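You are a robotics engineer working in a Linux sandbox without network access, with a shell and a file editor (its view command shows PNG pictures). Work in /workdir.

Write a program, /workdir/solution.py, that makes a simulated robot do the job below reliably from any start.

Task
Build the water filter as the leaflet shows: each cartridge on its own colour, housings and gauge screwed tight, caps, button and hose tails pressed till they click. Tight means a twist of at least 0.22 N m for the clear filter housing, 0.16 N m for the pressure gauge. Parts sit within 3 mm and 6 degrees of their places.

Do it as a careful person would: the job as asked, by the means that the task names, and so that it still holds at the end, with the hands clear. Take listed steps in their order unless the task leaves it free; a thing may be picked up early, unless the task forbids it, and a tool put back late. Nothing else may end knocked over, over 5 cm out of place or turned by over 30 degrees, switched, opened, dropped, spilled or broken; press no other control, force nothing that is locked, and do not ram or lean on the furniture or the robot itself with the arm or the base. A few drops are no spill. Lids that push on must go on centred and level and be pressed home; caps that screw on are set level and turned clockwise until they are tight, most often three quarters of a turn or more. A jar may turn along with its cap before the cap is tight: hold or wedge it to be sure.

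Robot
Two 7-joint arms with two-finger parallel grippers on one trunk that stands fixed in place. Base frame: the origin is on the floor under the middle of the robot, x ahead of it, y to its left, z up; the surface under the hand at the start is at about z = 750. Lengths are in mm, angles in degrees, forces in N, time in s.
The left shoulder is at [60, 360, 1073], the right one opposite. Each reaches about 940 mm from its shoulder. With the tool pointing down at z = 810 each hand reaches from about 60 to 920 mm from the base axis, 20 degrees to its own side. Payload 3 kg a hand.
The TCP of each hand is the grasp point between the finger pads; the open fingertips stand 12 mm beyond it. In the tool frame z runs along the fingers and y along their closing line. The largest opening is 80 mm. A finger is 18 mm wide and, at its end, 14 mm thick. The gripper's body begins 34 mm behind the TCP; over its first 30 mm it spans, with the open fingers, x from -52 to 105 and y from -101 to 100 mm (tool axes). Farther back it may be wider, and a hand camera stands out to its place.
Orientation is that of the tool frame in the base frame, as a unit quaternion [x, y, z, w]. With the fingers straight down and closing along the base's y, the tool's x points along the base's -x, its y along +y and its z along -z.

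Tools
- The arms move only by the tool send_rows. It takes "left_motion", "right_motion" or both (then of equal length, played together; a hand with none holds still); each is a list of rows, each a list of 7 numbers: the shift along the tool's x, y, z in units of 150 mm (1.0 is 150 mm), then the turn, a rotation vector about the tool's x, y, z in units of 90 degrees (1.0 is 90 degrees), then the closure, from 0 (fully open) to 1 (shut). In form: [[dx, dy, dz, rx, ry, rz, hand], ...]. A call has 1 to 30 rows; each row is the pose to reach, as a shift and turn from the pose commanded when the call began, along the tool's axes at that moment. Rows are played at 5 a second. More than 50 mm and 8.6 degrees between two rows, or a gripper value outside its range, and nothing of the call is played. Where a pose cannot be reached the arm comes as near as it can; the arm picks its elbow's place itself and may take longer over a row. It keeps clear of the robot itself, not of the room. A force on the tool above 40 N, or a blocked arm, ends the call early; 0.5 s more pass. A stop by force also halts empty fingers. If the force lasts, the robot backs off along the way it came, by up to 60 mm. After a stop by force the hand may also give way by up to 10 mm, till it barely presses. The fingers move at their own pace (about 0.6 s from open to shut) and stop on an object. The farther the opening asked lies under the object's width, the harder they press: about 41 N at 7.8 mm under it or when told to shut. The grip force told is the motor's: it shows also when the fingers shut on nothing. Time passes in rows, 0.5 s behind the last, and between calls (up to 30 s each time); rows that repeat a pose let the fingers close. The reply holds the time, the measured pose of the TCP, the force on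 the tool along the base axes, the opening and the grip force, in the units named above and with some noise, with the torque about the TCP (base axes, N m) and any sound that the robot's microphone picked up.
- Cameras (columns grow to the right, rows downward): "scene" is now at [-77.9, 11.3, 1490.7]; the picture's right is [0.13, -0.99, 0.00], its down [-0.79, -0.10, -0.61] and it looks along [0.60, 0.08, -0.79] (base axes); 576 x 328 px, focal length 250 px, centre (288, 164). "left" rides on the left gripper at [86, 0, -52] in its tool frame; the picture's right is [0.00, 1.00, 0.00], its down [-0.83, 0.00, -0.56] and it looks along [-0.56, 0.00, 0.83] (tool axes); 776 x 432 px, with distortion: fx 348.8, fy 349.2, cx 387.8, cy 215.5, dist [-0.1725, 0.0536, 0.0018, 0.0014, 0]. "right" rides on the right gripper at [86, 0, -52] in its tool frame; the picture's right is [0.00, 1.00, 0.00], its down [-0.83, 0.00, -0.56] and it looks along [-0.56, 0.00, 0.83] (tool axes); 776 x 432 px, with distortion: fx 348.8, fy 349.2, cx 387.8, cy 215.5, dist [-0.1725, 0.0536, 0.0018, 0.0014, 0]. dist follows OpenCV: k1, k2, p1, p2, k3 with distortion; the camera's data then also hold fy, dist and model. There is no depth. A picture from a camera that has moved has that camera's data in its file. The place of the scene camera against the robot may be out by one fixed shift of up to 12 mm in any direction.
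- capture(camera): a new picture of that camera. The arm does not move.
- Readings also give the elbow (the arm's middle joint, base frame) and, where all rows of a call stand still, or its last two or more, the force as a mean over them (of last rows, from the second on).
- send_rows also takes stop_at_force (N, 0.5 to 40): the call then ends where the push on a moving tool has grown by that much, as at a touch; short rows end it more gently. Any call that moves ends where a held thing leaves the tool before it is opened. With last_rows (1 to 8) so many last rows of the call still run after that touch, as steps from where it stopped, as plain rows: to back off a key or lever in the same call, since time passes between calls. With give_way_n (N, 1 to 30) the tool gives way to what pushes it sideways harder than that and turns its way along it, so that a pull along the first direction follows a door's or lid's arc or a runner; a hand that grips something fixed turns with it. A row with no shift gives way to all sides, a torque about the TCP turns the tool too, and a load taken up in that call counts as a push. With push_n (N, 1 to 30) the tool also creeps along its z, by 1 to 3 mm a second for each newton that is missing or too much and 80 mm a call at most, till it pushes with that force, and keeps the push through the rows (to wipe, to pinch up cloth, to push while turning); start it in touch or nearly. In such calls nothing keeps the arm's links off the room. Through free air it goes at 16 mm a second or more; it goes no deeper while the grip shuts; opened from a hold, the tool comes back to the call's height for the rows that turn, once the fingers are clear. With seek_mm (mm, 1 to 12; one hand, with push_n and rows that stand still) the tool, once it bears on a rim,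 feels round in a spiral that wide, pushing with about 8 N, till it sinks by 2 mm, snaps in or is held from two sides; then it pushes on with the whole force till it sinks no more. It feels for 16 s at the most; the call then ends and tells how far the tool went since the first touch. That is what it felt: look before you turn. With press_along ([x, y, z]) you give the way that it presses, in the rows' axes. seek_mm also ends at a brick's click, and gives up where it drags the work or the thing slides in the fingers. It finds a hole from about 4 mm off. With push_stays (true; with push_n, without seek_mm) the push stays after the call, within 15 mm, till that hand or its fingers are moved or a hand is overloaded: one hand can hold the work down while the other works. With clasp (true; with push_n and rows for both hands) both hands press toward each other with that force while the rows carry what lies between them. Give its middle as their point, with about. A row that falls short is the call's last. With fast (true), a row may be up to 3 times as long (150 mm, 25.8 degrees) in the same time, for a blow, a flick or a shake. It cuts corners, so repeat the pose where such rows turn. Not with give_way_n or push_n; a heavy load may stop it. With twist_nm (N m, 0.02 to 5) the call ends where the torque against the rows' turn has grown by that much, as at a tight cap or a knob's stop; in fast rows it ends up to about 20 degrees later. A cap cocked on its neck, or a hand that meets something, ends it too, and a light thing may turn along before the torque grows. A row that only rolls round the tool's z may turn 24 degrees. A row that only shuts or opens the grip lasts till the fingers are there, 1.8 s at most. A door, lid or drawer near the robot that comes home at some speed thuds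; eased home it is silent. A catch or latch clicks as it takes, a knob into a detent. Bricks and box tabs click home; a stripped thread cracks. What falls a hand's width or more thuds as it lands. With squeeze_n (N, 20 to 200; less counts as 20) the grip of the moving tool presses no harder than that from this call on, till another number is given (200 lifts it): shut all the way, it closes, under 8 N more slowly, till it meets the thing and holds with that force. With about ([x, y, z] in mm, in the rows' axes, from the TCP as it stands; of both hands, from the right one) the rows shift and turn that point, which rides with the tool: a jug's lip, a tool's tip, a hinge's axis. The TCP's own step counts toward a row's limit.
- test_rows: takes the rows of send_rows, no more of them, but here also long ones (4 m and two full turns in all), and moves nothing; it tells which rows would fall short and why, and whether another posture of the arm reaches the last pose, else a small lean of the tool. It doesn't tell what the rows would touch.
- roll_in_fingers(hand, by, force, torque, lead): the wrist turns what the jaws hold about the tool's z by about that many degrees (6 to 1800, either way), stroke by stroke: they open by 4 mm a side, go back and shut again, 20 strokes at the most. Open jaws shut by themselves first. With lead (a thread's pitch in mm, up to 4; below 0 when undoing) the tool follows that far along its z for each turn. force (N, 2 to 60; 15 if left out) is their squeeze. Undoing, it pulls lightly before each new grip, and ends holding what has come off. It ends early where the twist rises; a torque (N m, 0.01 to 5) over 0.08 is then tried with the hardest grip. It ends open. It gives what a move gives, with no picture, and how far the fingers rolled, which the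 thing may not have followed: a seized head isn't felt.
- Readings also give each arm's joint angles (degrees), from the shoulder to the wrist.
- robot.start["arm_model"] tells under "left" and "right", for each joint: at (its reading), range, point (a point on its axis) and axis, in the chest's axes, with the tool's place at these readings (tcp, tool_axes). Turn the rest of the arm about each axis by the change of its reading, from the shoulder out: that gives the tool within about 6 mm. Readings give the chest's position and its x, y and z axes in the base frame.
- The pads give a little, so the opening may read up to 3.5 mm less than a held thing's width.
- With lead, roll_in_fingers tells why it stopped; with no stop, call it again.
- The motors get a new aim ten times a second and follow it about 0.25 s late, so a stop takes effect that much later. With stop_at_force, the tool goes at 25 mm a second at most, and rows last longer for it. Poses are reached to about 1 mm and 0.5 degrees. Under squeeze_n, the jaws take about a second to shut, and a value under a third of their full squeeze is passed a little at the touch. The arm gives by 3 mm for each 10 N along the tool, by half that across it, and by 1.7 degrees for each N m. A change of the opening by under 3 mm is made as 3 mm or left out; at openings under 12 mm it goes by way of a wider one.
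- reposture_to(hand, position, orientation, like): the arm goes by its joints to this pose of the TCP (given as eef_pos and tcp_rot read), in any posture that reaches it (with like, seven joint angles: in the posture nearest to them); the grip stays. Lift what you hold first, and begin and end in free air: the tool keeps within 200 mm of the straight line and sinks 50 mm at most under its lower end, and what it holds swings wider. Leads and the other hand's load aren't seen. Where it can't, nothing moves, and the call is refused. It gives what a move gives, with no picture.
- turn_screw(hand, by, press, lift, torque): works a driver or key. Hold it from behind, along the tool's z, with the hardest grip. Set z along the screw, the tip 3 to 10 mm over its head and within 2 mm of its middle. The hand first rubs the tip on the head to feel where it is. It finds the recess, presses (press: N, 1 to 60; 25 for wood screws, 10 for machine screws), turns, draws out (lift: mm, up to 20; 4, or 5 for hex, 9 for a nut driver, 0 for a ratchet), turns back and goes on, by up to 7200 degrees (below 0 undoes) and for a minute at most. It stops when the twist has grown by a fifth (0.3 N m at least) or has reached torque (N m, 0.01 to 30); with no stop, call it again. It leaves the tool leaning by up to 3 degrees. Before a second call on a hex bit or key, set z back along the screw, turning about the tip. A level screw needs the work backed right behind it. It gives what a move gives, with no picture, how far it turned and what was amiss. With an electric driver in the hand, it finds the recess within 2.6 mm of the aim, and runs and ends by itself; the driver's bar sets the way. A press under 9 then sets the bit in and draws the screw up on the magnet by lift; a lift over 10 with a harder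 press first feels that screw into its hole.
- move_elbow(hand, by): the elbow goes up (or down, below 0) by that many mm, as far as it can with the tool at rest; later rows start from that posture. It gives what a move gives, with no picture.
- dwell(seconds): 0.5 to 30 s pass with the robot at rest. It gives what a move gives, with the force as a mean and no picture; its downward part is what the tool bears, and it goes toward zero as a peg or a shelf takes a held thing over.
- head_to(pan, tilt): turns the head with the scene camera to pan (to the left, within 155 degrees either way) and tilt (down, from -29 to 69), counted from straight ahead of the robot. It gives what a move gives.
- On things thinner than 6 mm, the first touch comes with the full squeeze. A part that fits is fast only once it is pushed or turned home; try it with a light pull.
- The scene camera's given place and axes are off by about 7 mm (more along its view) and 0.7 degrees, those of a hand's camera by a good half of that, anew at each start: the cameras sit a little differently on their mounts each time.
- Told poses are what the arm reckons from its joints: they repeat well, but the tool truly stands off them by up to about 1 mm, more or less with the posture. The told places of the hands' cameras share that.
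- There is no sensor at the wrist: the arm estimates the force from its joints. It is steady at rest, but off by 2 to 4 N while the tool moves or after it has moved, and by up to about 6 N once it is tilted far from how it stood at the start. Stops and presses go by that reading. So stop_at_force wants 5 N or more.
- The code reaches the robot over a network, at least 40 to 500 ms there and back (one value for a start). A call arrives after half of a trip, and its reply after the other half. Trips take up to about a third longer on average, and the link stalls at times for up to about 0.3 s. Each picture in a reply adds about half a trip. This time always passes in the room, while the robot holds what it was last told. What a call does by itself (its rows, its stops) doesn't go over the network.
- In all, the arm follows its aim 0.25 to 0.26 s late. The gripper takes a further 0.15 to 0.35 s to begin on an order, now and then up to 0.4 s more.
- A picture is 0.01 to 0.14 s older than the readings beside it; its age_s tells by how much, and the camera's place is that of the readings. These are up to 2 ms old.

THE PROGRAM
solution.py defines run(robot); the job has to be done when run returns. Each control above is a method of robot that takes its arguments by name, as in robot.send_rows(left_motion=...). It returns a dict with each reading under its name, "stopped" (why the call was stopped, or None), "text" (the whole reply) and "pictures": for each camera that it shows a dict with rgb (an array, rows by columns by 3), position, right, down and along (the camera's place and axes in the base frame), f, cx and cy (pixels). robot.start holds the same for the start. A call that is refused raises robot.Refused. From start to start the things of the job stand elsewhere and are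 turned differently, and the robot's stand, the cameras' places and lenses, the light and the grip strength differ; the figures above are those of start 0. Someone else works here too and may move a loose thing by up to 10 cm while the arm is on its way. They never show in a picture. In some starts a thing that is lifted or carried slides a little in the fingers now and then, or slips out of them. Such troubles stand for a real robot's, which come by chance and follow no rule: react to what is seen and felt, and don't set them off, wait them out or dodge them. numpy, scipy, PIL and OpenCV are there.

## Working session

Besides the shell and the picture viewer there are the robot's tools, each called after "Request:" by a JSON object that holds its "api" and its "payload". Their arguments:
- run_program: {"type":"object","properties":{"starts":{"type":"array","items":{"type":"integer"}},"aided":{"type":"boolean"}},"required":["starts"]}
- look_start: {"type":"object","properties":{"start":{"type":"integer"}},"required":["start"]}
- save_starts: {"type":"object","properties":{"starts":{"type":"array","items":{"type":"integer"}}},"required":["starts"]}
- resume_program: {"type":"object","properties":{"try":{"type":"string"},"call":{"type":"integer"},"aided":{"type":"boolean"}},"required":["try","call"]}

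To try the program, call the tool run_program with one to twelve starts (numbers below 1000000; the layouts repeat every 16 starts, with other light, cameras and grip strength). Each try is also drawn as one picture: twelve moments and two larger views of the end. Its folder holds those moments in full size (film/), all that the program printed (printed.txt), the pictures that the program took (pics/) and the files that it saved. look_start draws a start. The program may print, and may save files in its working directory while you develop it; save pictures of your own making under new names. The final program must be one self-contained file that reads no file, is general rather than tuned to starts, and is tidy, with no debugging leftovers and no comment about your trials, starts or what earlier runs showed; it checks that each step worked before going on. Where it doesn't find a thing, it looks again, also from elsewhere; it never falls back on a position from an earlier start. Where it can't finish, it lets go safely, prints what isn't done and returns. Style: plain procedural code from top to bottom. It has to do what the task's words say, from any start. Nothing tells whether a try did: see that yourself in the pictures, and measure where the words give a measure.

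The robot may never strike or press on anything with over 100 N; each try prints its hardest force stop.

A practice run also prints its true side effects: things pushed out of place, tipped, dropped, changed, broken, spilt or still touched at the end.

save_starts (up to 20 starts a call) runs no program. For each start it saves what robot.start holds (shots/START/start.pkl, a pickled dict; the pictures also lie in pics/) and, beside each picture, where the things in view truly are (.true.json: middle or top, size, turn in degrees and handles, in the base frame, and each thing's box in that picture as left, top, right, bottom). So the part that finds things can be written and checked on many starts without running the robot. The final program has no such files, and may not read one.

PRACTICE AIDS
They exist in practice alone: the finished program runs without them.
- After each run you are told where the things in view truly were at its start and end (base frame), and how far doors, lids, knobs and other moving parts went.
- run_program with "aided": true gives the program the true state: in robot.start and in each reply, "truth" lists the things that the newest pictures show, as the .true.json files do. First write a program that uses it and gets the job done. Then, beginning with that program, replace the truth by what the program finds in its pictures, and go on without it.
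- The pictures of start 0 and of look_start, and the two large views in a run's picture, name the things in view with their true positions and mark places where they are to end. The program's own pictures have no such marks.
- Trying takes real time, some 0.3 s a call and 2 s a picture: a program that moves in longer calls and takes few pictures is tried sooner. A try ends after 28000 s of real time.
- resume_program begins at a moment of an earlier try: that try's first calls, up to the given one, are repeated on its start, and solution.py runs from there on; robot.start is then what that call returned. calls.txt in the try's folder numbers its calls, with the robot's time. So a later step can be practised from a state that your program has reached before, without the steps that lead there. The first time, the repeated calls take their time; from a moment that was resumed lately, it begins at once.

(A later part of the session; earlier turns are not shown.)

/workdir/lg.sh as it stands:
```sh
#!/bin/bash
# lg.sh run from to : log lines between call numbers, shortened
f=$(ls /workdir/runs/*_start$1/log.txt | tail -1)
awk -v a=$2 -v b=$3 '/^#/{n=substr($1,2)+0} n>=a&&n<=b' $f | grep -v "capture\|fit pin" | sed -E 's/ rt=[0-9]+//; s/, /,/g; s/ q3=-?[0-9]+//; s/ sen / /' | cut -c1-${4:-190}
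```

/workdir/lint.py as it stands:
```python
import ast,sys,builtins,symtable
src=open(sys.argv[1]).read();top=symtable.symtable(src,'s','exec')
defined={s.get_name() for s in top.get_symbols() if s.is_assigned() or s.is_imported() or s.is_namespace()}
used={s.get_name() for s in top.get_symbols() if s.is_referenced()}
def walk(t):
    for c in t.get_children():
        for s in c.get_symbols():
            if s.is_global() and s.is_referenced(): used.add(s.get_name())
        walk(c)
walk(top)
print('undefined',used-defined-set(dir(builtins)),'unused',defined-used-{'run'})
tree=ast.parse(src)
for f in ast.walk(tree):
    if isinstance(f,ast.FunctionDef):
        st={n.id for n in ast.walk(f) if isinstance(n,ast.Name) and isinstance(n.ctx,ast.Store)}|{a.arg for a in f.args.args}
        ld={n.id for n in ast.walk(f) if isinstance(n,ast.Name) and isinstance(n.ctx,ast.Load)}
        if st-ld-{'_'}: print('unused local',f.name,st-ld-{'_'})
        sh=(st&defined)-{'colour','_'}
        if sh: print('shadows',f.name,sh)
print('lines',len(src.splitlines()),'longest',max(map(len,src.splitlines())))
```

View /workdir/runs/024_start201/film.png

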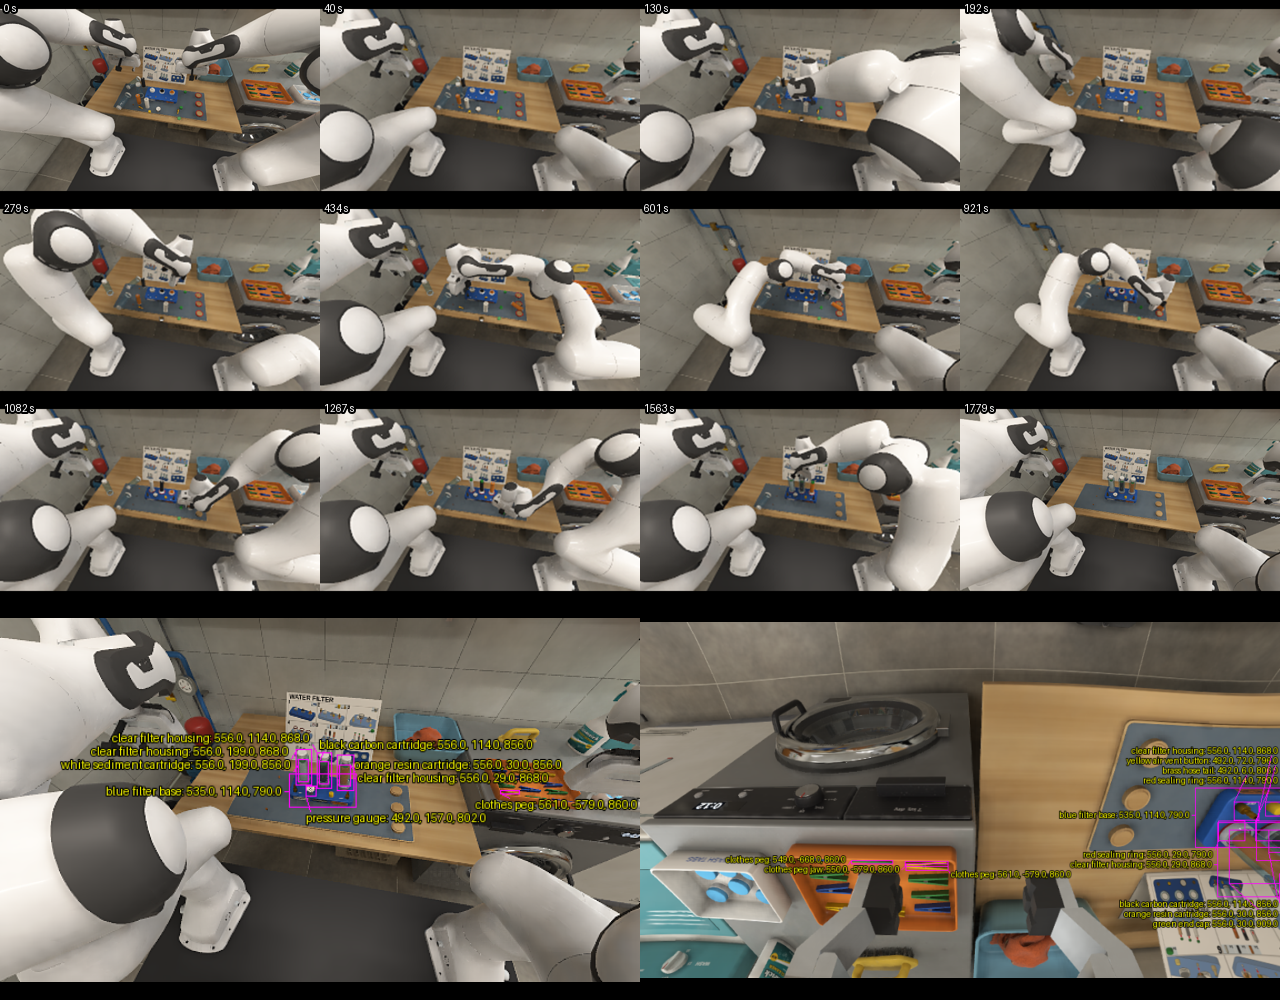

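```bash
cd /workdir; echo "--199"; ./lg.sh 199 72 84 330; echo "--201"; ./lg.sh 201 126 140 260;  ./lg.sh 201 150 176 260
```

```text
--199
#72 t=201.4  R13 [425.7 -182.5 797.5] F[-0.5 0.6 -2.5] T-0.32 o9.3 q7=-24 
#73 t=204.4 stop_=7 R12 [425.6 -182.2 773.2] F[-0.7 0.4 -1.2] T-0.12 o9.3 q7=-30 
#74 t=205.7  R2 [425.6 -182.2 773.2] F[-0.8 0.5 -0.9] T-0.13 o21.5 q7=-30 
#75 t=207.5 stop_=7 R6 [425.4 -182.9 798.5] F[-0.1 1.2 -1.4] T-0.29 o21.5 q7=-24 
#76 t=208.9  R3 [424.8 -182.4 831.7] F[-0.5 -0.6 -3.5] T-0.16 o21.5 q7=-5 
PLAN #76 t=208.9 tail>in: right side tail [415.0,-185.0,767.0] tilt 105 cost 9 mount
#77 t=213.3  R30 [422.9 -184.2 833.5] F[-0.5 1.7 -1.6] T-0.17 o32.5 q7=-40  right hand out of reach,approached as far as the arm can: row 8 (row 8: joint 3 at its end (1 is at the shoulder); short by 2.0 mm and 3.0 degrees)
#78 t=215.6  R9 [423.3 -184.3 986.2] F[0.5 0.4 -1.2] T-0.1 o32.5 q7=19  right hand out of reach,approached as far as the arm can: row 7 (row 7: joint 5,6 at its end (1 is at the shoulder); short by 8.0 mm and 0.0 degrees)
#79 t=216.4  R3 [422.6 -184.9 987.7] F[0.2 0.4 -1.7] T-0.07 o32.5 q7=17  right hand out of reach,approached as far as the arm can: row 1 (row 1: joint 5,6 at its end (1 is at the shoulder); short by 16.0 mm and 0.0 degrees)
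#80 t=217.3  R2 [422.8 -184.8 990.0] F[0.2 1.4 -1.5] T-0.17 o32.5 q7=18  right hand out of reach,approached as far as the arm can: row 1 (row 1: joint 5,6 at its end (1 is at the shoulder); short by 11.0 mm and 1.0 degrees)
#81 rep t=222.0  R0 [405.4 -186.9 1014.4] F[0.4 0.6 -0.1] T-0.15 o32.5 q7=11 
#82 t=225.3  R13 [405.6 -188.9 833.3] F[-0.8 1.8 0.2] T-0.08 o32.5 q7=12 
  fit tail  0.36/7 moved [-1.5,-0.3,-0.6] 2.5d ERR[-1.4 -0.5 1.4] tilt 102/100
#84 t=229.5 stop_=7 R16 [404.4 -188.1 773.6] F[0.7 2.4 -0.6] T-0.04 o32.5 q7=14 
--201
#126 t=314.7 stop_=7 L7 [486.8 217.2 846.8] F[-0.1 -0.1 -0.6] T-0.13 o21.6 q7=-67 
#127 t=315.9  L3 [486.6 217.0 880.6] F[0.2 -0.5 -0.5] T-0.18 o21.6 q7=-70 
PLAN #127 t=315.9 tail>out: right other gauge [372.0,264.0,768.0] tilt 96 cost 55 STAGE
#128 t=321.6  L20 [301.1 520.0 1121.1] F[-0.5 -0.1 0.5] T-0.19 o21.6 q7=-32 
#129 t=328.0  R29 [346.5 288.1 933.3] F[0.5 1.1 -1.0] T-0.05 o51.9 q7=-42  right hand out of reach,approached as far as the arm can: row 26 (row 26: the arm would meet the other arm; short by 26.0 mm and 0.0 degrees)
#130 t=329.4  R5 [346.3 287.1 1013.3] F[0.7 1.6 -1.0] T-0.19 o51.9 q7=-46  right hand out of reach,approached as far as the arm can: row 4 (row 4: the arm would meet the other arm; short by 5.0 mm and 0.0 degrees)
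#131 t=330.2  R2 [346.3 287.2 1014.6] F[-0.4 1.8 -0.8] T-0.07 o51.9 q7=-46  right hand out of reach,approached as far as the arm can: row 1 (row 1: the arm would meet the other arm; short by 13.0 mm and 0.0 degrees)
#132 t=331.1  R1 [346.2 288.4 1009.0] F[0.1 0.8 -1.2] T-0.09 o51.9 q7=-46 
#133 rep t=333.3  R0 [347.4 287.8 1010.0] F[-0.1 0.5 -1.8] T-0.01 o51.9 q7=-57 
#134 t=338.2  R13 [347.1 288.0 828.2] F[-0.1 2.7 0.3] T-0.14 o51.9 q7=-35 
  fit gauge  0.48/7 moved [0.7,-0.3,1.6] 11.0d ERR[63.6 186.5 3.6] tilt 102/180
#136 t=342.6 stop_=7 R17 [365.8 264.8 774.8] F[-0.7 0.9 -0.7] T-0.08 o51.9 q7=-40 
#137 t=343.8 squee=200 R1 [365.7 264.8 774.7] F[-0.6 1.0 -0.5] T-0.08 o14.7 q7=-40 
#138 t=345.3 squee=200 R1 [365.7 264.8 774.7] F[-0.5 0.7 -0.7] T-0.08 o48.6 q7=-40 
TROUBLE #138 the fingers did not get the gauge
#139 t=347.9 stop_=7 R10 [347.5 278.4 819.5] F[1.4 0.8 -1.3] T-0.1 o48.6 q7=-40 
#140 t=354.3  R27 [335.7 253.3 1006.9] F[-0.6 1.3 -0.8] T0.07 o79.6 q7=74 
#150 t=390.6 squee=200 R1 [422.2 277.2 849.2] F[0.9 2.4 0.0] T-0.09 o31.7 q7=88 
  fit orange right 0.78/37 moved [-0.1,0.1,-0.0] 0.3d ERR[0.1 -0.1 -1.1] tilt 0/0
#152 t=392.6 stop_=7 R5 [422.2 276.9 868.6] F[-1.2 1.4 -1.3] T-0.1 o31.7 q7=88 
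#153 t=398.2  R30 [502.1 -171.7 885.6] F[-1.0 1.3 0.5] T-0.06 o0.0 q7=54 STOP row 22 (right hand): the held thing left the tool; cp is now the measured one
TROUBLE #153 the orange has slipped
#154 t=401.1 stop_=7 R11 [507.4 -166.1 935.3] F[-0.8 -0.2 -1.5] T-0.07 o0.0 q7=52 
#155 t=406.2  R21 [464.6 -171.7 1006.5] F[0.8 0.7 0.8] T-0.05 o79.9 q7=61 
#157 t=412.4  R26 [492.4 -208.5 1006.9] F[-1.6 0.9 -0.1] T0.05 o79.9 q7=-6 
#159 t=419.4  R30 [534.3 -189.8 1007.1] F[-0.4 0.4 -0.4] T0.0 o79.9 q7=-77 
#160 t=420.3  R1 [534.7 -189.6 1006.4] F[-0.5 1.8 0.7] T0.08 o79.9 q7=-77 
  fit ring  0.62/91 moved [0.5,0.4,2.0] 3.4d ERR[0.4 -0.1 1.6] tilt 3/0
  fit ring  0.83/148 moved [0.1,0.3,2.0] 3.6d ERR[0.2 -0.2 1.5] tilt 4/0
  fit ring  0.87/162 moved [-0.9,0.8,1.9] 1.1d ERR[-0.3 0.1 1.5] tilt 1/0
  fit cap  0.86/71 moved [0.4,-0.6,0.4] 1.1d ERR[0.6 -0.1 -0.1] tilt 23/21
  fit cap  0.71/54 moved [-0.3,-0.2,0.7] 1.2d ERR[-0.2 -0.2 0.6] tilt 1/0
  fit cap  0.71/57 moved [0.7,-0.4,0.4] 2.2d ERR[0.5 -0.2 0.4] tilt 2/0
STOCK base[530 110 790]t0s0.73; ring[398 -200 772]t0s0.60; ring[490 -200 772]t0s0.77; ring[582 -200 772]t0s0.82; cap[336 -53 761]t23s0.86; cap[609 -89 764]t0s0.70; cap[432 -62 764]t0s0.72; black[616 292 810]t0s0.74; housing[489 565 825]t0s0.43; housing[621 390
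PLAN #161 t=420.3 tail>out: right side tail [377.0,248.0,766.0] tilt 99 cost 27 mount
#162 t=433.8  R30 [398.1 201.1 950.6] F[-0.5 0.3 -1.3] T0.01 o32.1 q7=-156 
#163 t=436.3  R9 [378.9 257.9 832.6] F[-0.8 1.3 1.5] T0.09 o32.1 q7=-163 
  fit tail  0.33/6 moved [-0.9,0.1,1.2] 4.5d ERR[-1.1 0.4 -0.5] tilt 103/100
#165 t=440.4 stop_=7 R16 [377.3 258.5 772.2] F[-1.0 0.6 0.7] T0.05 o32.1 q7=-163 
#166 t=441.7 squee=200 R1 [377.4 258.5 772.4] F[-1.2 0.3 0.9] T0.06 o16.9 q7=-163 
  fit tail right 0.17/-2 moved [-0.1,0.1,-0.1] 1.7d ERR[-0.7 0.4 -0.1] tilt 101/100
#168 t=443.6 stop_=7 R5 [377.4 258.1 792.1] F[-1.6 0.9 -1.0] T0.01 o16.9 q7=-163 
#169 t=448.1  R30 [385.9 190.1 867.6] F[-1.3 1.7 -1.4] T0.15 o16.9 q7=-179  right hand out of reach,approached as far as the arm can: row 14 (row 14: the arm is stretched; short by 7.0 mm and 5.0 degrees)
#170 t=449.6  R7 [384.7 188.5 941.1] F[-1.2 0.8 0.3] T0.18 o16.9 q7=-178  right hand out of reach,approached as far as the arm can: row 4 (row 4: the arm is stretched; short by 25.0 mm and 0.0 degrees)
#171 t=450.6  R4 [383.3 187.2 954.4] F[-1.3 1.8 -2.3] T0.23 o16.9 q7=-179  right hand out of reach,approached as far as the arm can: row 1 (row 1: the arm is stretched; short by 11.0 mm and 0.0 degrees)
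#172 t=451.8  R7 [382.8 186.8 968.4] F[-1.1 1.3 -0.5] T-0.01 o16.9 q7=-179  right hand out of reach,approached as far as the arm can: row 1 (row 1: the arm is stretched; short by 11.0 mm and 0.0 degrees)
TROUBLE #172 reposture_to was refused: it found no way there; nothing moved
  fit tail right 0.33/2 moved [0.1,0.6,-0.0] 1.5d 2 -4 -8 -9 ERR[-0.8 1.6 -0.0] tilt 63/61
#174 t=459.9  R30 [457.9 -108.9 875.3] F[-0.3 2.8 0.2] T0.06 o16.9 q7=-54 
#175 t=465.6  R25 [515.5 -341.2 789.8] F[0.1 2.0 -0.3] T-0.01 o16.9 q7=54 
#176 t=468.4 stop_=7 R11 [515.4 -340.8 765.6] F[-0.5 0.9 0.4] T0.07 o16.9 q7=52 
```

```bash
cd /workdir; echo "--204"; ./lg.sh 204 33 44 300; echo "--206"; ./lg.sh 206 356 370 300; echo "--201"; ./lg.sh 201 346 357 300
```

```text
--204
#34 t=69.8  R13 [331.5 -563.1 1046.1] F[-0.1 1.1 -0.1] T-0.08 o80.0 q7=-76 
  fit base  0.73/482 moved [-0.1,0.4,0.5] 0.2d ERR[0.2 0.3 -0.8] tilt 0/0
STOCK base[537 19 789]t0s0.73; ring[502 -292 772]t0s0.83; ring[410 -294 772]t0s0.82; ring[594 -291 772]t0s0.83; cap[605 -178 764]t0s0.75; cap[367 -146 764]t0s0.68; cap[405 -193 764]t0s0.69; orange[499 207 810]t0s0.83; black[632 189 810]t0s0.82; housing[618 277 784]t89s0.54; housing[367 40 783]t91s0.
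PLAN #35 t=69.8 button>button: right other button [325.0,322.0,760.0] tilt 89 cost 63 STAGE
#36 t=106.4  R30 [291.7 307.2 945.9] F[-0.3 0.5 -0.3] T0.06 o33.6 q7=-75  right hand out of reach,approached as far as the arm can: row 25 (row 25: the arm would meet the other arm; short by 10.0 mm and 2.0 degrees)
#37 t=107.8  R4 [292.0 306.6 1040.7] F[0.2 -0.1 0.9] T-0.05 o33.6 q7=-81 
#38 t=108.6  R1 [291.8 306.8 1040.6] F[0.1 -0.1 0.9] T-0.03 o33.6 q7=-81 
#39 t=109.6  R2 [291.5 307.2 1010.2] F[-0.4 0.5 1.8] T0.0 o33.6 q7=-79 
TROUBLE #39 reposture_to was refused: it found no way there; nothing moved
#40 t=112.3 stop_=7 R10 [269.5 305.1 1054.9] F[0.4 0.7 -0.7] T-0.09 o33.6 q7=-80 
#41 t=114.9  R10 [290.3 308.4 1054.1] F[-1.1 -0.3 -1.3] T0.01 o80.0 q7=-86  right hand out of reach,approached as far as the arm can: row 4 (row 4: the arm would meet the other arm; short by 18.0 mm and 4.0 degrees)
#42 t=115.7  R1 [289.9 308.5 1054.3] F[-1.2 -0.1 -1.2] T0.01 o80.0 q7=-86 
#43 t=116.5  R1 [289.9 308.5 1054.3] F[-1.3 -0.1 -1.3] T0.04 o80.0 q7=-86 
#44 t=117.2  R1 [289.9 308.5 1054.2] F[-1.3 -0.2 -1.3] T0.03 o80.0 q7=-86 
--206
  fit cap  0.70/18 moved [-0.3,-0.1,0.1] 1.4d ERR[0.2 -0.2 0.8] tilt 33/30
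#357 t=768.4 stop_=7 L16 [284.8 -107.3 772.2] F[0.0 -0.3 1.5] T-0.01 o39.8 q7=-89 
#358 t=769.6 squee=200 L1 [284.6 -107.5 771.5] F[0.7 0.8 0.1] T-0.11 o25.6 q7=-89 
  fit cap left 0.30/1 moved [-0.7,0.3,0.3] 0.6d ERR[0.4 -0.9 0.1] tilt 31/31
#360 t=771.5 stop_=7 L5 [284.7 -107.0 791.8] F[1.1 -0.1 0.7] T-0.17 o25.6 q7=-90 
#361 t=776.2  L20 [304.7 -77.6 802.2] F[0.0 -0.7 -0.9] T0.03 o25.6 q7=30  left hand out of reach,approached as far as the arm can: row 11 (row 11: joint 3,5 at its end (1 is at the shoulder); short by 6.0 mm and 5.0 degrees)
#362 t=779.1  L10 [304.8 -77.2 1041.0] F[0.3 1.1 -1.0] T-0.18 o25.5 q7=-4 
#363 t=779.9  L1 [304.7 -77.3 1039.6] F[1.2 -0.7 -0.4] T-0.15 o25.5 q7=-4 
#364 t=780.7  L1 [305.0 -77.9 1019.1] F[0.2 0.9 0.7] T-0.1 o25.5 q7=-5 
TROUBLE #364 reposture_to was refused: it found no way there; nothing moved
  fit cap left 0.34/2 moved [-0.2,0.7,0.7] 2.4d 2 3 1 -6 ERR[0.7 -0.7 1.0] tilt 35/29
#366 t=785.2  L21 [310.8 -68.3 974.6] F[0.3 0.2 -1.3] T-0.1 o25.5 q7=-134  left hand out of reach,approached as far as the arm can: row 8 (row 8: joint 6 at its end (1 is at the shoulder); short by 15.0 mm and 1.0 degrees)
#367 t=786.4  L3 [310.7 -68.1 1040.7] F[1.6 0.4 -1.4] T-0.36 o25.5 q7=-184 
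#368 t=787.2  L1 [310.3 -68.4 1040.6] F[-0.2 -0.2 -1.0] T-0.2 o25.5 q7=-184 
#369 t=788.0  L1 [310.0 -68.2 1035.9] F[-0.3 -0.5 0.1] T-0.13 o25.5 q7=-182 
#370 rep t=792.7  L0 [322.4 -49.3 1035.8] F[0.3 -1.5 -2.2] T-0.04 o25.5 q7=-150 
--201
#346 t=852.0 stop_=7 R6 [550.8 222.3 819.6] F[1.1 0.3 -1.0] T0.0 o8.6 q7=57 STOP row 3 (right hand): F changed by as much as was asked; cp now lies on the row's line,as far along as the tool
#347 t=853.6  R5 [551.4 223.7 838.8] F[-1.0 -4.0 -9.3] T-0.03 o8.8 q7=56 
#348 t=855.6  R7 [551.3 225.5 825.7] F[1.8 7.2 -2.4] T-0.04 o7.7 q7=56 
#349 t=857.2 stop_=7 R9 [554.6 225.2 824.3] F[1.1 3.5 -0.6] T0.0 o8.1 q7=55 STOP row 5 (right hand): F changed by as much as was asked; cp now lies on the row's line,as far along as the tool
#350 t=858.7  R6 [551.6 227.7 835.9] F[0.4 -0.9 -0.8] T-0.02 o8.6 q7=55  right hand out of reach,approached as far as the arm can: row 4 (row 4: the arm is stretched; short by 6.0 mm and 0.0 degrees)
#351 t=859.8  R3 [550.7 230.1 853.7] F[-1.6 0.0 -0.1] T0.04 o8.6 q7=54  right hand out of reach,approached as far as the arm can: row 2 (row 2: the arm is stretched; short by 17.0 mm and 0.0 degrees)
  fit base  0.59/74 moved [2.0,2.5,0.0] 0.1d ERR[-0.0 1.0 0.9] tilt 0/0
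  fit ring  0.70/21 moved [-0.4,0.1,-0.2] 0.2d 21 18 14 -12 2 4 3 6 11 6 ERR[-0.1 0.0 0.2] tilt 0/0
seated ring [-0.4,0.1,-0.2] 0.24
PLAN #352 t=859.8 ring>black: right end ring [491.0,-200.0,772.0] tilt 0 cost 8 mount
#353 t=863.1  R21 [550.1 228.8 916.1] F[-0.7 0.6 -1.1] T0.06 o14.5 q7=54  right hand out of reach,approached as far as the arm can: row 3 (row 3: the arm is stretched; short by 32.0 mm and 0.0 degrees)
#354 t=864.1  R5 [548.2 226.8 940.7] F[-0.6 1.2 -1.8] T0.04 o14.5 q7=53  right hand out of reach,approached as far as the arm can: row 2 (row 2: the arm is stretched; short by 25.0 mm and 0.0 degrees)
#355 t=865.7  R5 [480.1 228.7 1039.4] F[-1.8 0.1 -1.6] T-0.03 o14.5 q7=59 
#356 t=866.8  R2 [480.3 228.6 1012.1] F[-0.3 0.4 0.1] T0.06 o14.5 q7=59 
#357 rep t=870.1  R0 [479.7 -224.4 1011.5] F[-0.5 1.7 0.2] T-0.03 o14.5 q7=3 
```

```bash
cd /workdir; for s in 201 204 203 196; do echo "--$s"; awk '/capture/{n=$1} /fit gauge/{print n,$0} /^PLAN.*gauge|^TROUBLE/{print} /^STOCK/{match($0,/gauge\[[^;]*/); print "STOCK",substr($0,RSTART,RLENGTH<60?RLENGTH:60)}' runs/024_start$s/log.txt | sed 's/, / /g' | cut -c1-140; done
```

```text
--201
STOCK gauge[372 264 768]t96s0.48
PLAN #127 t=315.9 tail>out: right other gauge [372.0 264.0 768.0] tilt 96 cost 55 STAGE
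#135   fit gauge  0.48/7 moved [0.7 -0.3 1.6] 11.0d ERR[63.6 186.5 3.6] tilt 102/180
TROUBLE #138 the fingers did not get the gauge
#145   fit gauge  0.35/-1 moved [-1.1 -2.8 -4.8] 12.1d ERR[62.4 184.4 1.8] tilt 90/180
STOCK gauge[309 75 767]t176s0.62
TROUBLE #153 the orange has slipped
STOCK gauge[309 75 767]t176s0.62
TROUBLE #172 reposture_to was refused: it found no way there; nothing moved
#185   fit gauge  0.75/76 moved [-0.0 -0.6 0.4] 4.6d ERR[0.6 1.0 3.0] tilt 179/180
STOCK gauge[309 76 767]t179s0.75
PLAN #224 t=575.4 gauge>gauge: left other gauge [309.0 76.0 767.0] tilt 179 cost 68 STAGE
#226   fit gauge  0.50/22 moved [0.3 -0.4 0.1] 3.0d ERR[0.1 0.5 3.1] tilt 178/180
#229   fit gauge left 0.65/16 moved [0.4 0.8 1.0] 0.1d ERR[0.0 1.0 3.1] tilt 178/179
PLAN #235 t=604.8 gauge>gauge: right other gauge [536.0 -95.0 776.0] tilt 90 cost 63 STAGE
#239   fit gauge  0.03/-8 moved [1.7 1.6 0.9] 3.4d ERR[-8.2 10.8 1.6] tilt 93/60
TROUBLE #239 the gauge is not where it was
#246   fit gauge  0.04/-22 moved [4.3 -1.8 4.7] 12.2d ERR[-5.6 6.7 3.2] tilt 102/60
STOCK gauge[546 -104 776]t60s0.68 MISSING {}
PLAN #246 t=637.0 gauge>gauge: right other gauge [546.0 -104.0 776.0] tilt 60 cost 54 STAGE
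#249   fit gauge  0.41/13 moved [-1.8 -0.2 -0.7] 5.3d ERR[-1.1 -0.2 2.0] tilt 55/60
#252   fit gauge right 0.27/2 moved [-0.4 0.1 0.2] 0.3d ERR[-1.5 0.3 2.1] tilt 55/60
PLAN #259 t=673.4 gauge>gauge: right end gauge [537.0 -96.0 772.0] tilt 0 cost 5 mount
#261   fit gauge  0.81/24 moved [2.7 -0.3 0.7] 0.9d ERR[-0.1 0.6 0.2] tilt 1/0
#264   fit gauge right 0.66/16 moved [-0.0 -0.1 0.6] 0.0d ERR[0.0 0.5 0.1] tilt 0/0
#267   fit gauge right 0.18/-1 moved [-0.0 0.2 0.8] 0.7d -1 -6 -6 -7 ERR[-0.3 0.9 1.2] tilt 1/0
#269   fit gauge right 0.17/-1 moved [-0.0 0.2 0.6] 0.8d -1 -6 -5 -6 ERR[0.1 0.2 0.9] tilt 1/0
#332   fit gauge  0.50/12 moved [0.1 0.5 1.0] 2.3d 12 8 ERR[-0.7 1.1 2.0] tilt 2/0
TROUBLE #380 the fingers do not get down beside the orange
STOCK 
TROUBLE #437 the orange is not where it was
STOCK 
--204
STOCK gauge[332 -222 768]t15s0.37
TROUBLE #39 reposture_to was refused: it found no way there; nothing moved
STOCK gauge[332 -222 768]t15s0.37
PLAN #179 t=433.1 gauge>gauge: left other gauge [332.0 -222.0 768.0] tilt 15 cost 48 STAGE
#182   fit gauge  0.22/4 moved [-0.8 2.0 -0.6] 1.9d ERR[-0.6 -0.8 3.1] tilt 13/0
TROUBLE #182 the gauge is not where it was
#190   fit gauge  0.39/14 moved [-1.0 0.6 -1.4] 1.1d ERR[-0.6 -1.6 2.1] tilt 16/0
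STOCK gauge[332 -222 764]t13s0.40 MISSING {}
PLAN #190 t=461.6 gauge>gauge: left other gauge [332.0 -222.0 764.0] tilt 13 cost 48 STAGE
#192   fit gauge  0.23/4 moved [-1.1 3.3 -0.4] 8.9d ERR[-1.4 -0.8 0.1] tilt 6/0
TROUBLE #192 the gauge is not where it was
#199   fit gauge  0.42/16 moved [1.4 1.1 -1.1] 4.2d ERR[0.8 -1.4 -0.8] tilt 9/0
STOCK gauge[333 -223 763]t15s0.42 MISSING {}
PLAN #199 t=485.5 gauge>gauge: left other gauge [333.0 -223.0 763.0] tilt 15 cost 53 STAGE
#201   fit gauge  0.22/5 moved [-2.5 4.0 -0.1] 11.6d ERR[-1.2 -1.6 -0.4] tilt 7/0
TROUBLE #201 the gauge is not where it was
#208   fit gauge  0.43/18 moved [0.8 2.0 -0.6] 5.0d ERR[1.1 -1.9 -0.9] tilt 10/0
STOCK gauge[332 -222 764]t11s0.42 MISSING {}
PLAN #208 t=509.0 gauge>gauge: right other gauge [332.0 -222.0 764.0] tilt 11 cost 57 STAGE
#212   fit gauge  0.78/20 moved [2.0 3.5 0.4] 11.6d ERR[0.7 -0.7 1.0] tilt 0/0
PLAN #212 t=524.0 gauge>gauge: left end gauge [333.0 -221.0 765.0] tilt 0 cost 8 mount
#215   fit gauge  0.79/23 moved [0.1 0.4 0.8] 0.6d ERR[0.7 -0.2 1.3] tilt 1/0
#218   fit gauge left 0.31/6 moved [-0.1 0.1 0.8] 0.3d ERR[0.8 -0.5 1.3] tilt 0/0
#221   fit gauge left 0.08/-1 moved [0.1 -0.0 0.2] 0.3d -1 -0 -5 -6 ERR[0.7 0.5 1.1] tilt 0/0
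#223   fit gauge left 0.16/1 moved [0.1 -0.0 0.2] 0.7d 1 0 -4 -8 ERR[0.9 0.0 1.2] tilt 1/0
#285   fit gauge  0.86/23 moved [-0.0 0.1 0.6] 0.6d 23 23 ERR[0.5 0.2 1.0] tilt 1/0
TROUBLE #396 the fingers did not get the cap
STOCK 
--203
STOCK 
STOCK gauge[411 37 775]t13s0.39 MISSING {}
TROUBLE #144 the tail has slipped
#151   fit gauge  0.55/38 moved [2.2 0.4 -0.7] 8.1d ERR[0.5 1.0 2.1] tilt 16/0
STOCK gauge[412 38 774]t16s0.55
TROUBLE #191 the tail does not click
STOCK gauge[412 38 774]t16s0.55
PLAN #213 t=535.0 gauge>gauge: left other gauge [412.0 38.0 774.0] tilt 16 cost 44 STAGE
#215   fit gauge  0.37/10 moved [-2.2 1.4 -0.3] 9.7d ERR[0.8 2.2 2.0] tilt 13/0
PLAN #215 t=540.9 gauge>gauge: left other gauge [412.0 39.0 774.0] tilt 13 cost 45 STAGE
#217   fit gauge  0.18/8 moved [0.4 -1.1 -0.2] 3.0d ERR[0.8 1.8 1.9] tilt 10/0
TROUBLE #217 the gauge is not where it was
#224   fit gauge  0.32/19 moved [-0.9 -6.6 0.5] 16.3d ERR[0.1 -0.3 2.9] tilt 3/0
STOCK gauge[410 36 775]t15s0.35 MISSING {}
PLAN #224 t=561.5 gauge>gauge: left other gauge [410.0 36.0 775.0] tilt 15 cost 44 STAGE
#226   fit gauge  0.39/10 moved [-0.3 0.2 -0.4] 3.6d ERR[-1.5 -2.1 3.3] tilt 12/0
#229   fit gauge left 0.37/7 moved [0.5 0.6 -0.5] 4.5d ERR[-1.8 -2.3 3.0] tilt 8/0
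PLAN #236 t=593.9 gauge>gauge: left end gauge [401.0 -65.0 771.0] tilt 0 cost 5 mount
#238   fit gauge  0.77/26 moved [5.0 -2.4 0.8] 1.2d ERR[0.5 -0.4 0.3] tilt 1/0
#241   fit gauge left 0.24/6 moved [-0.1 0.2 0.9] 0.3d ERR[0.7 -0.1 0.4] tilt 0/0
#244   fit gauge left 0.28/2 moved [-0.5 0.4 0.4] 2.3d 2 0 -6 -6 ERR[-0.3 0.2 1.1] tilt 2/0
#246   fit gauge left 0.37/5 moved [0.1 0.1 0.6] 0.3d 5 -6 -7 -7 ERR[0.0 -0.3 0.9] tilt 1/2
#310   fit gauge  0.57/11 moved [-0.1 -0.0 0.6] 0.4d 11 6 ERR[-0.2 -0.3 0.6] tilt 0/0
TROUBLE #617 the housing is not where it was
STOCK 
TROUBLE #626 the housing is not where it was
STOCK 
--196
STOCK gauge[409 103 767]t92s0.40
TROUBLE #76 the tail is not where it was
#83   fit gauge  0.21/-16 moved [0.8 -0.2 -3.6] 10.9d ERR[59.3 24.9 -6.1] tilt 81/0
STOCK gauge[351 79 772]t0s0.31
PLAN #165 t=407.9 gauge>gauge: left end gauge [351.0 79.0 772.0] tilt 0 cost 6 mount
#167   fit gauge  0.81/23 moved [0.4 -1.0 1.2] 0.4d ERR[0.3 -0.2 0.8] tilt 0/0
TROUBLE #170 the fingers did not get the gauge
#177   fit gauge  0.03/-25 moved [3.9 0.1 0.3] 1.1d ERR[-48.9 35.3 -0.2] tilt 1/0
STOCK gauge[406 42 775]t17s0.54 MISSING {}
PLAN #177 t=438.6 gauge>gauge: left other gauge [406.0 42.0 775.0] tilt 17 cost 46 STAGE
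#179   fit gauge  0.42/7 moved [-2.3 2.4 -1.1] 8.6d ERR[-0.2 -0.2 2.1] tilt 9/0
#182   fit gauge left 0.47/10 moved [-2.3 1.5 -0.9] 9.2d ERR[-0.7 0.9 1.4] tilt 1/0
PLAN #188 t=466.6 gauge>gauge: left end gauge [490.0 -95.0 771.0] tilt 0 cost 5 mount
#190   fit gauge  0.77/24 moved [0.8 -1.7 1.0] 0.7d ERR[0.3 -0.7 0.5] tilt 1/0
#193   fit gauge left 0.24/5 moved [-0.2 -0.2 0.8] 0.1d ERR[0.7 -0.9 0.3] tilt 0/0
#196   fit gauge left 0.26/4 moved [-0.2 -0.2 -0.0] 0.3d 4 4 -7 -5 ERR[-0.2 -0.9 0.8] tilt 0/0
#198   fit gauge left 0.37/6 moved [-0.1 -0.1 0.1] 0.3d 6 6 -5 -5 ERR[0.4 -0.8 0.9] tilt 0/0
#261   fit gauge  0.86/23 moved [-0.2 0.0 0.7] 0.4d 23 22 ERR[-0.7 -0.6 1.1] tilt 0/0
TROUBLE #612 the housing is not where it was
STOCK 
```

```bash
cd /workdir; ls; wc -l src/*; cat mk.sh final.sh
```

```text
__pycache__
dev0.py
e1.py
e2.py
e2h.py
e3.py
e4.py
e5.py
e6.py
final.sh
ld.py
lg.sh
lint.py
mk.sh
mont.py
ov.py
p1.py
p2.py
p3.py
p4.py
pics
pm.py
pm2.py
rep.sh
runs
shots
sol.py
solution.py
src
src_018
src_020
src_021
src_024
st.py
start0
sub.py
t1.py
t10.py
t11.py
t12.py
t13.py
t14.py
t15.py
t16.py
t17.py
t18.py
t19.py
t2.py
t20.py
t21.py
t22.py
t23.py
t24.py
t25.py
t26.py
t27.py
t28.py
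t3.py
t30.py
t31.py
t32.py
t33.py
t34.py
t35.py
t36.py
t37.py
t38.py
t39.py
t4.py
t40.py
t41.py
t5.py
t6.py
t7.py
t8.py
t9.py
v
   67 src/a_head.py
   58 src/b_kin.py
  131 src/c_move.py
  160 src/d_cam.py
   62 src/dev.py
  144 src/e_model.py
  148 src/f_fit.py
  164 src/g_find.py
  151 src/h_clear.py
  207 src/i_look.py
  239 src/j_take.py
  271 src/k_mount.py
  108 src/l_run.py
 1910 total
#!/bin/bash
# mk.sh [exp.py] : solution.py = sources + dev helpers (+ experiment)
cd /workdir; (echo "import os;os.environ['OMP_NUM_THREADS']=os.environ['OPENBLAS_NUM_THREADS']='1'"; cat src/[a-y]_*.py src/dev.py $1) > solution.py; python3 -m py_compile solution.py
#!/bin/bash
# final.sh : solution.py = sources without dev lines
cd /workdir; cat src/[a-y]_*.py | grep -v '#DEV' > solution.py; python3 -m py_compile solution.py; python3 lint.py solution.py
```

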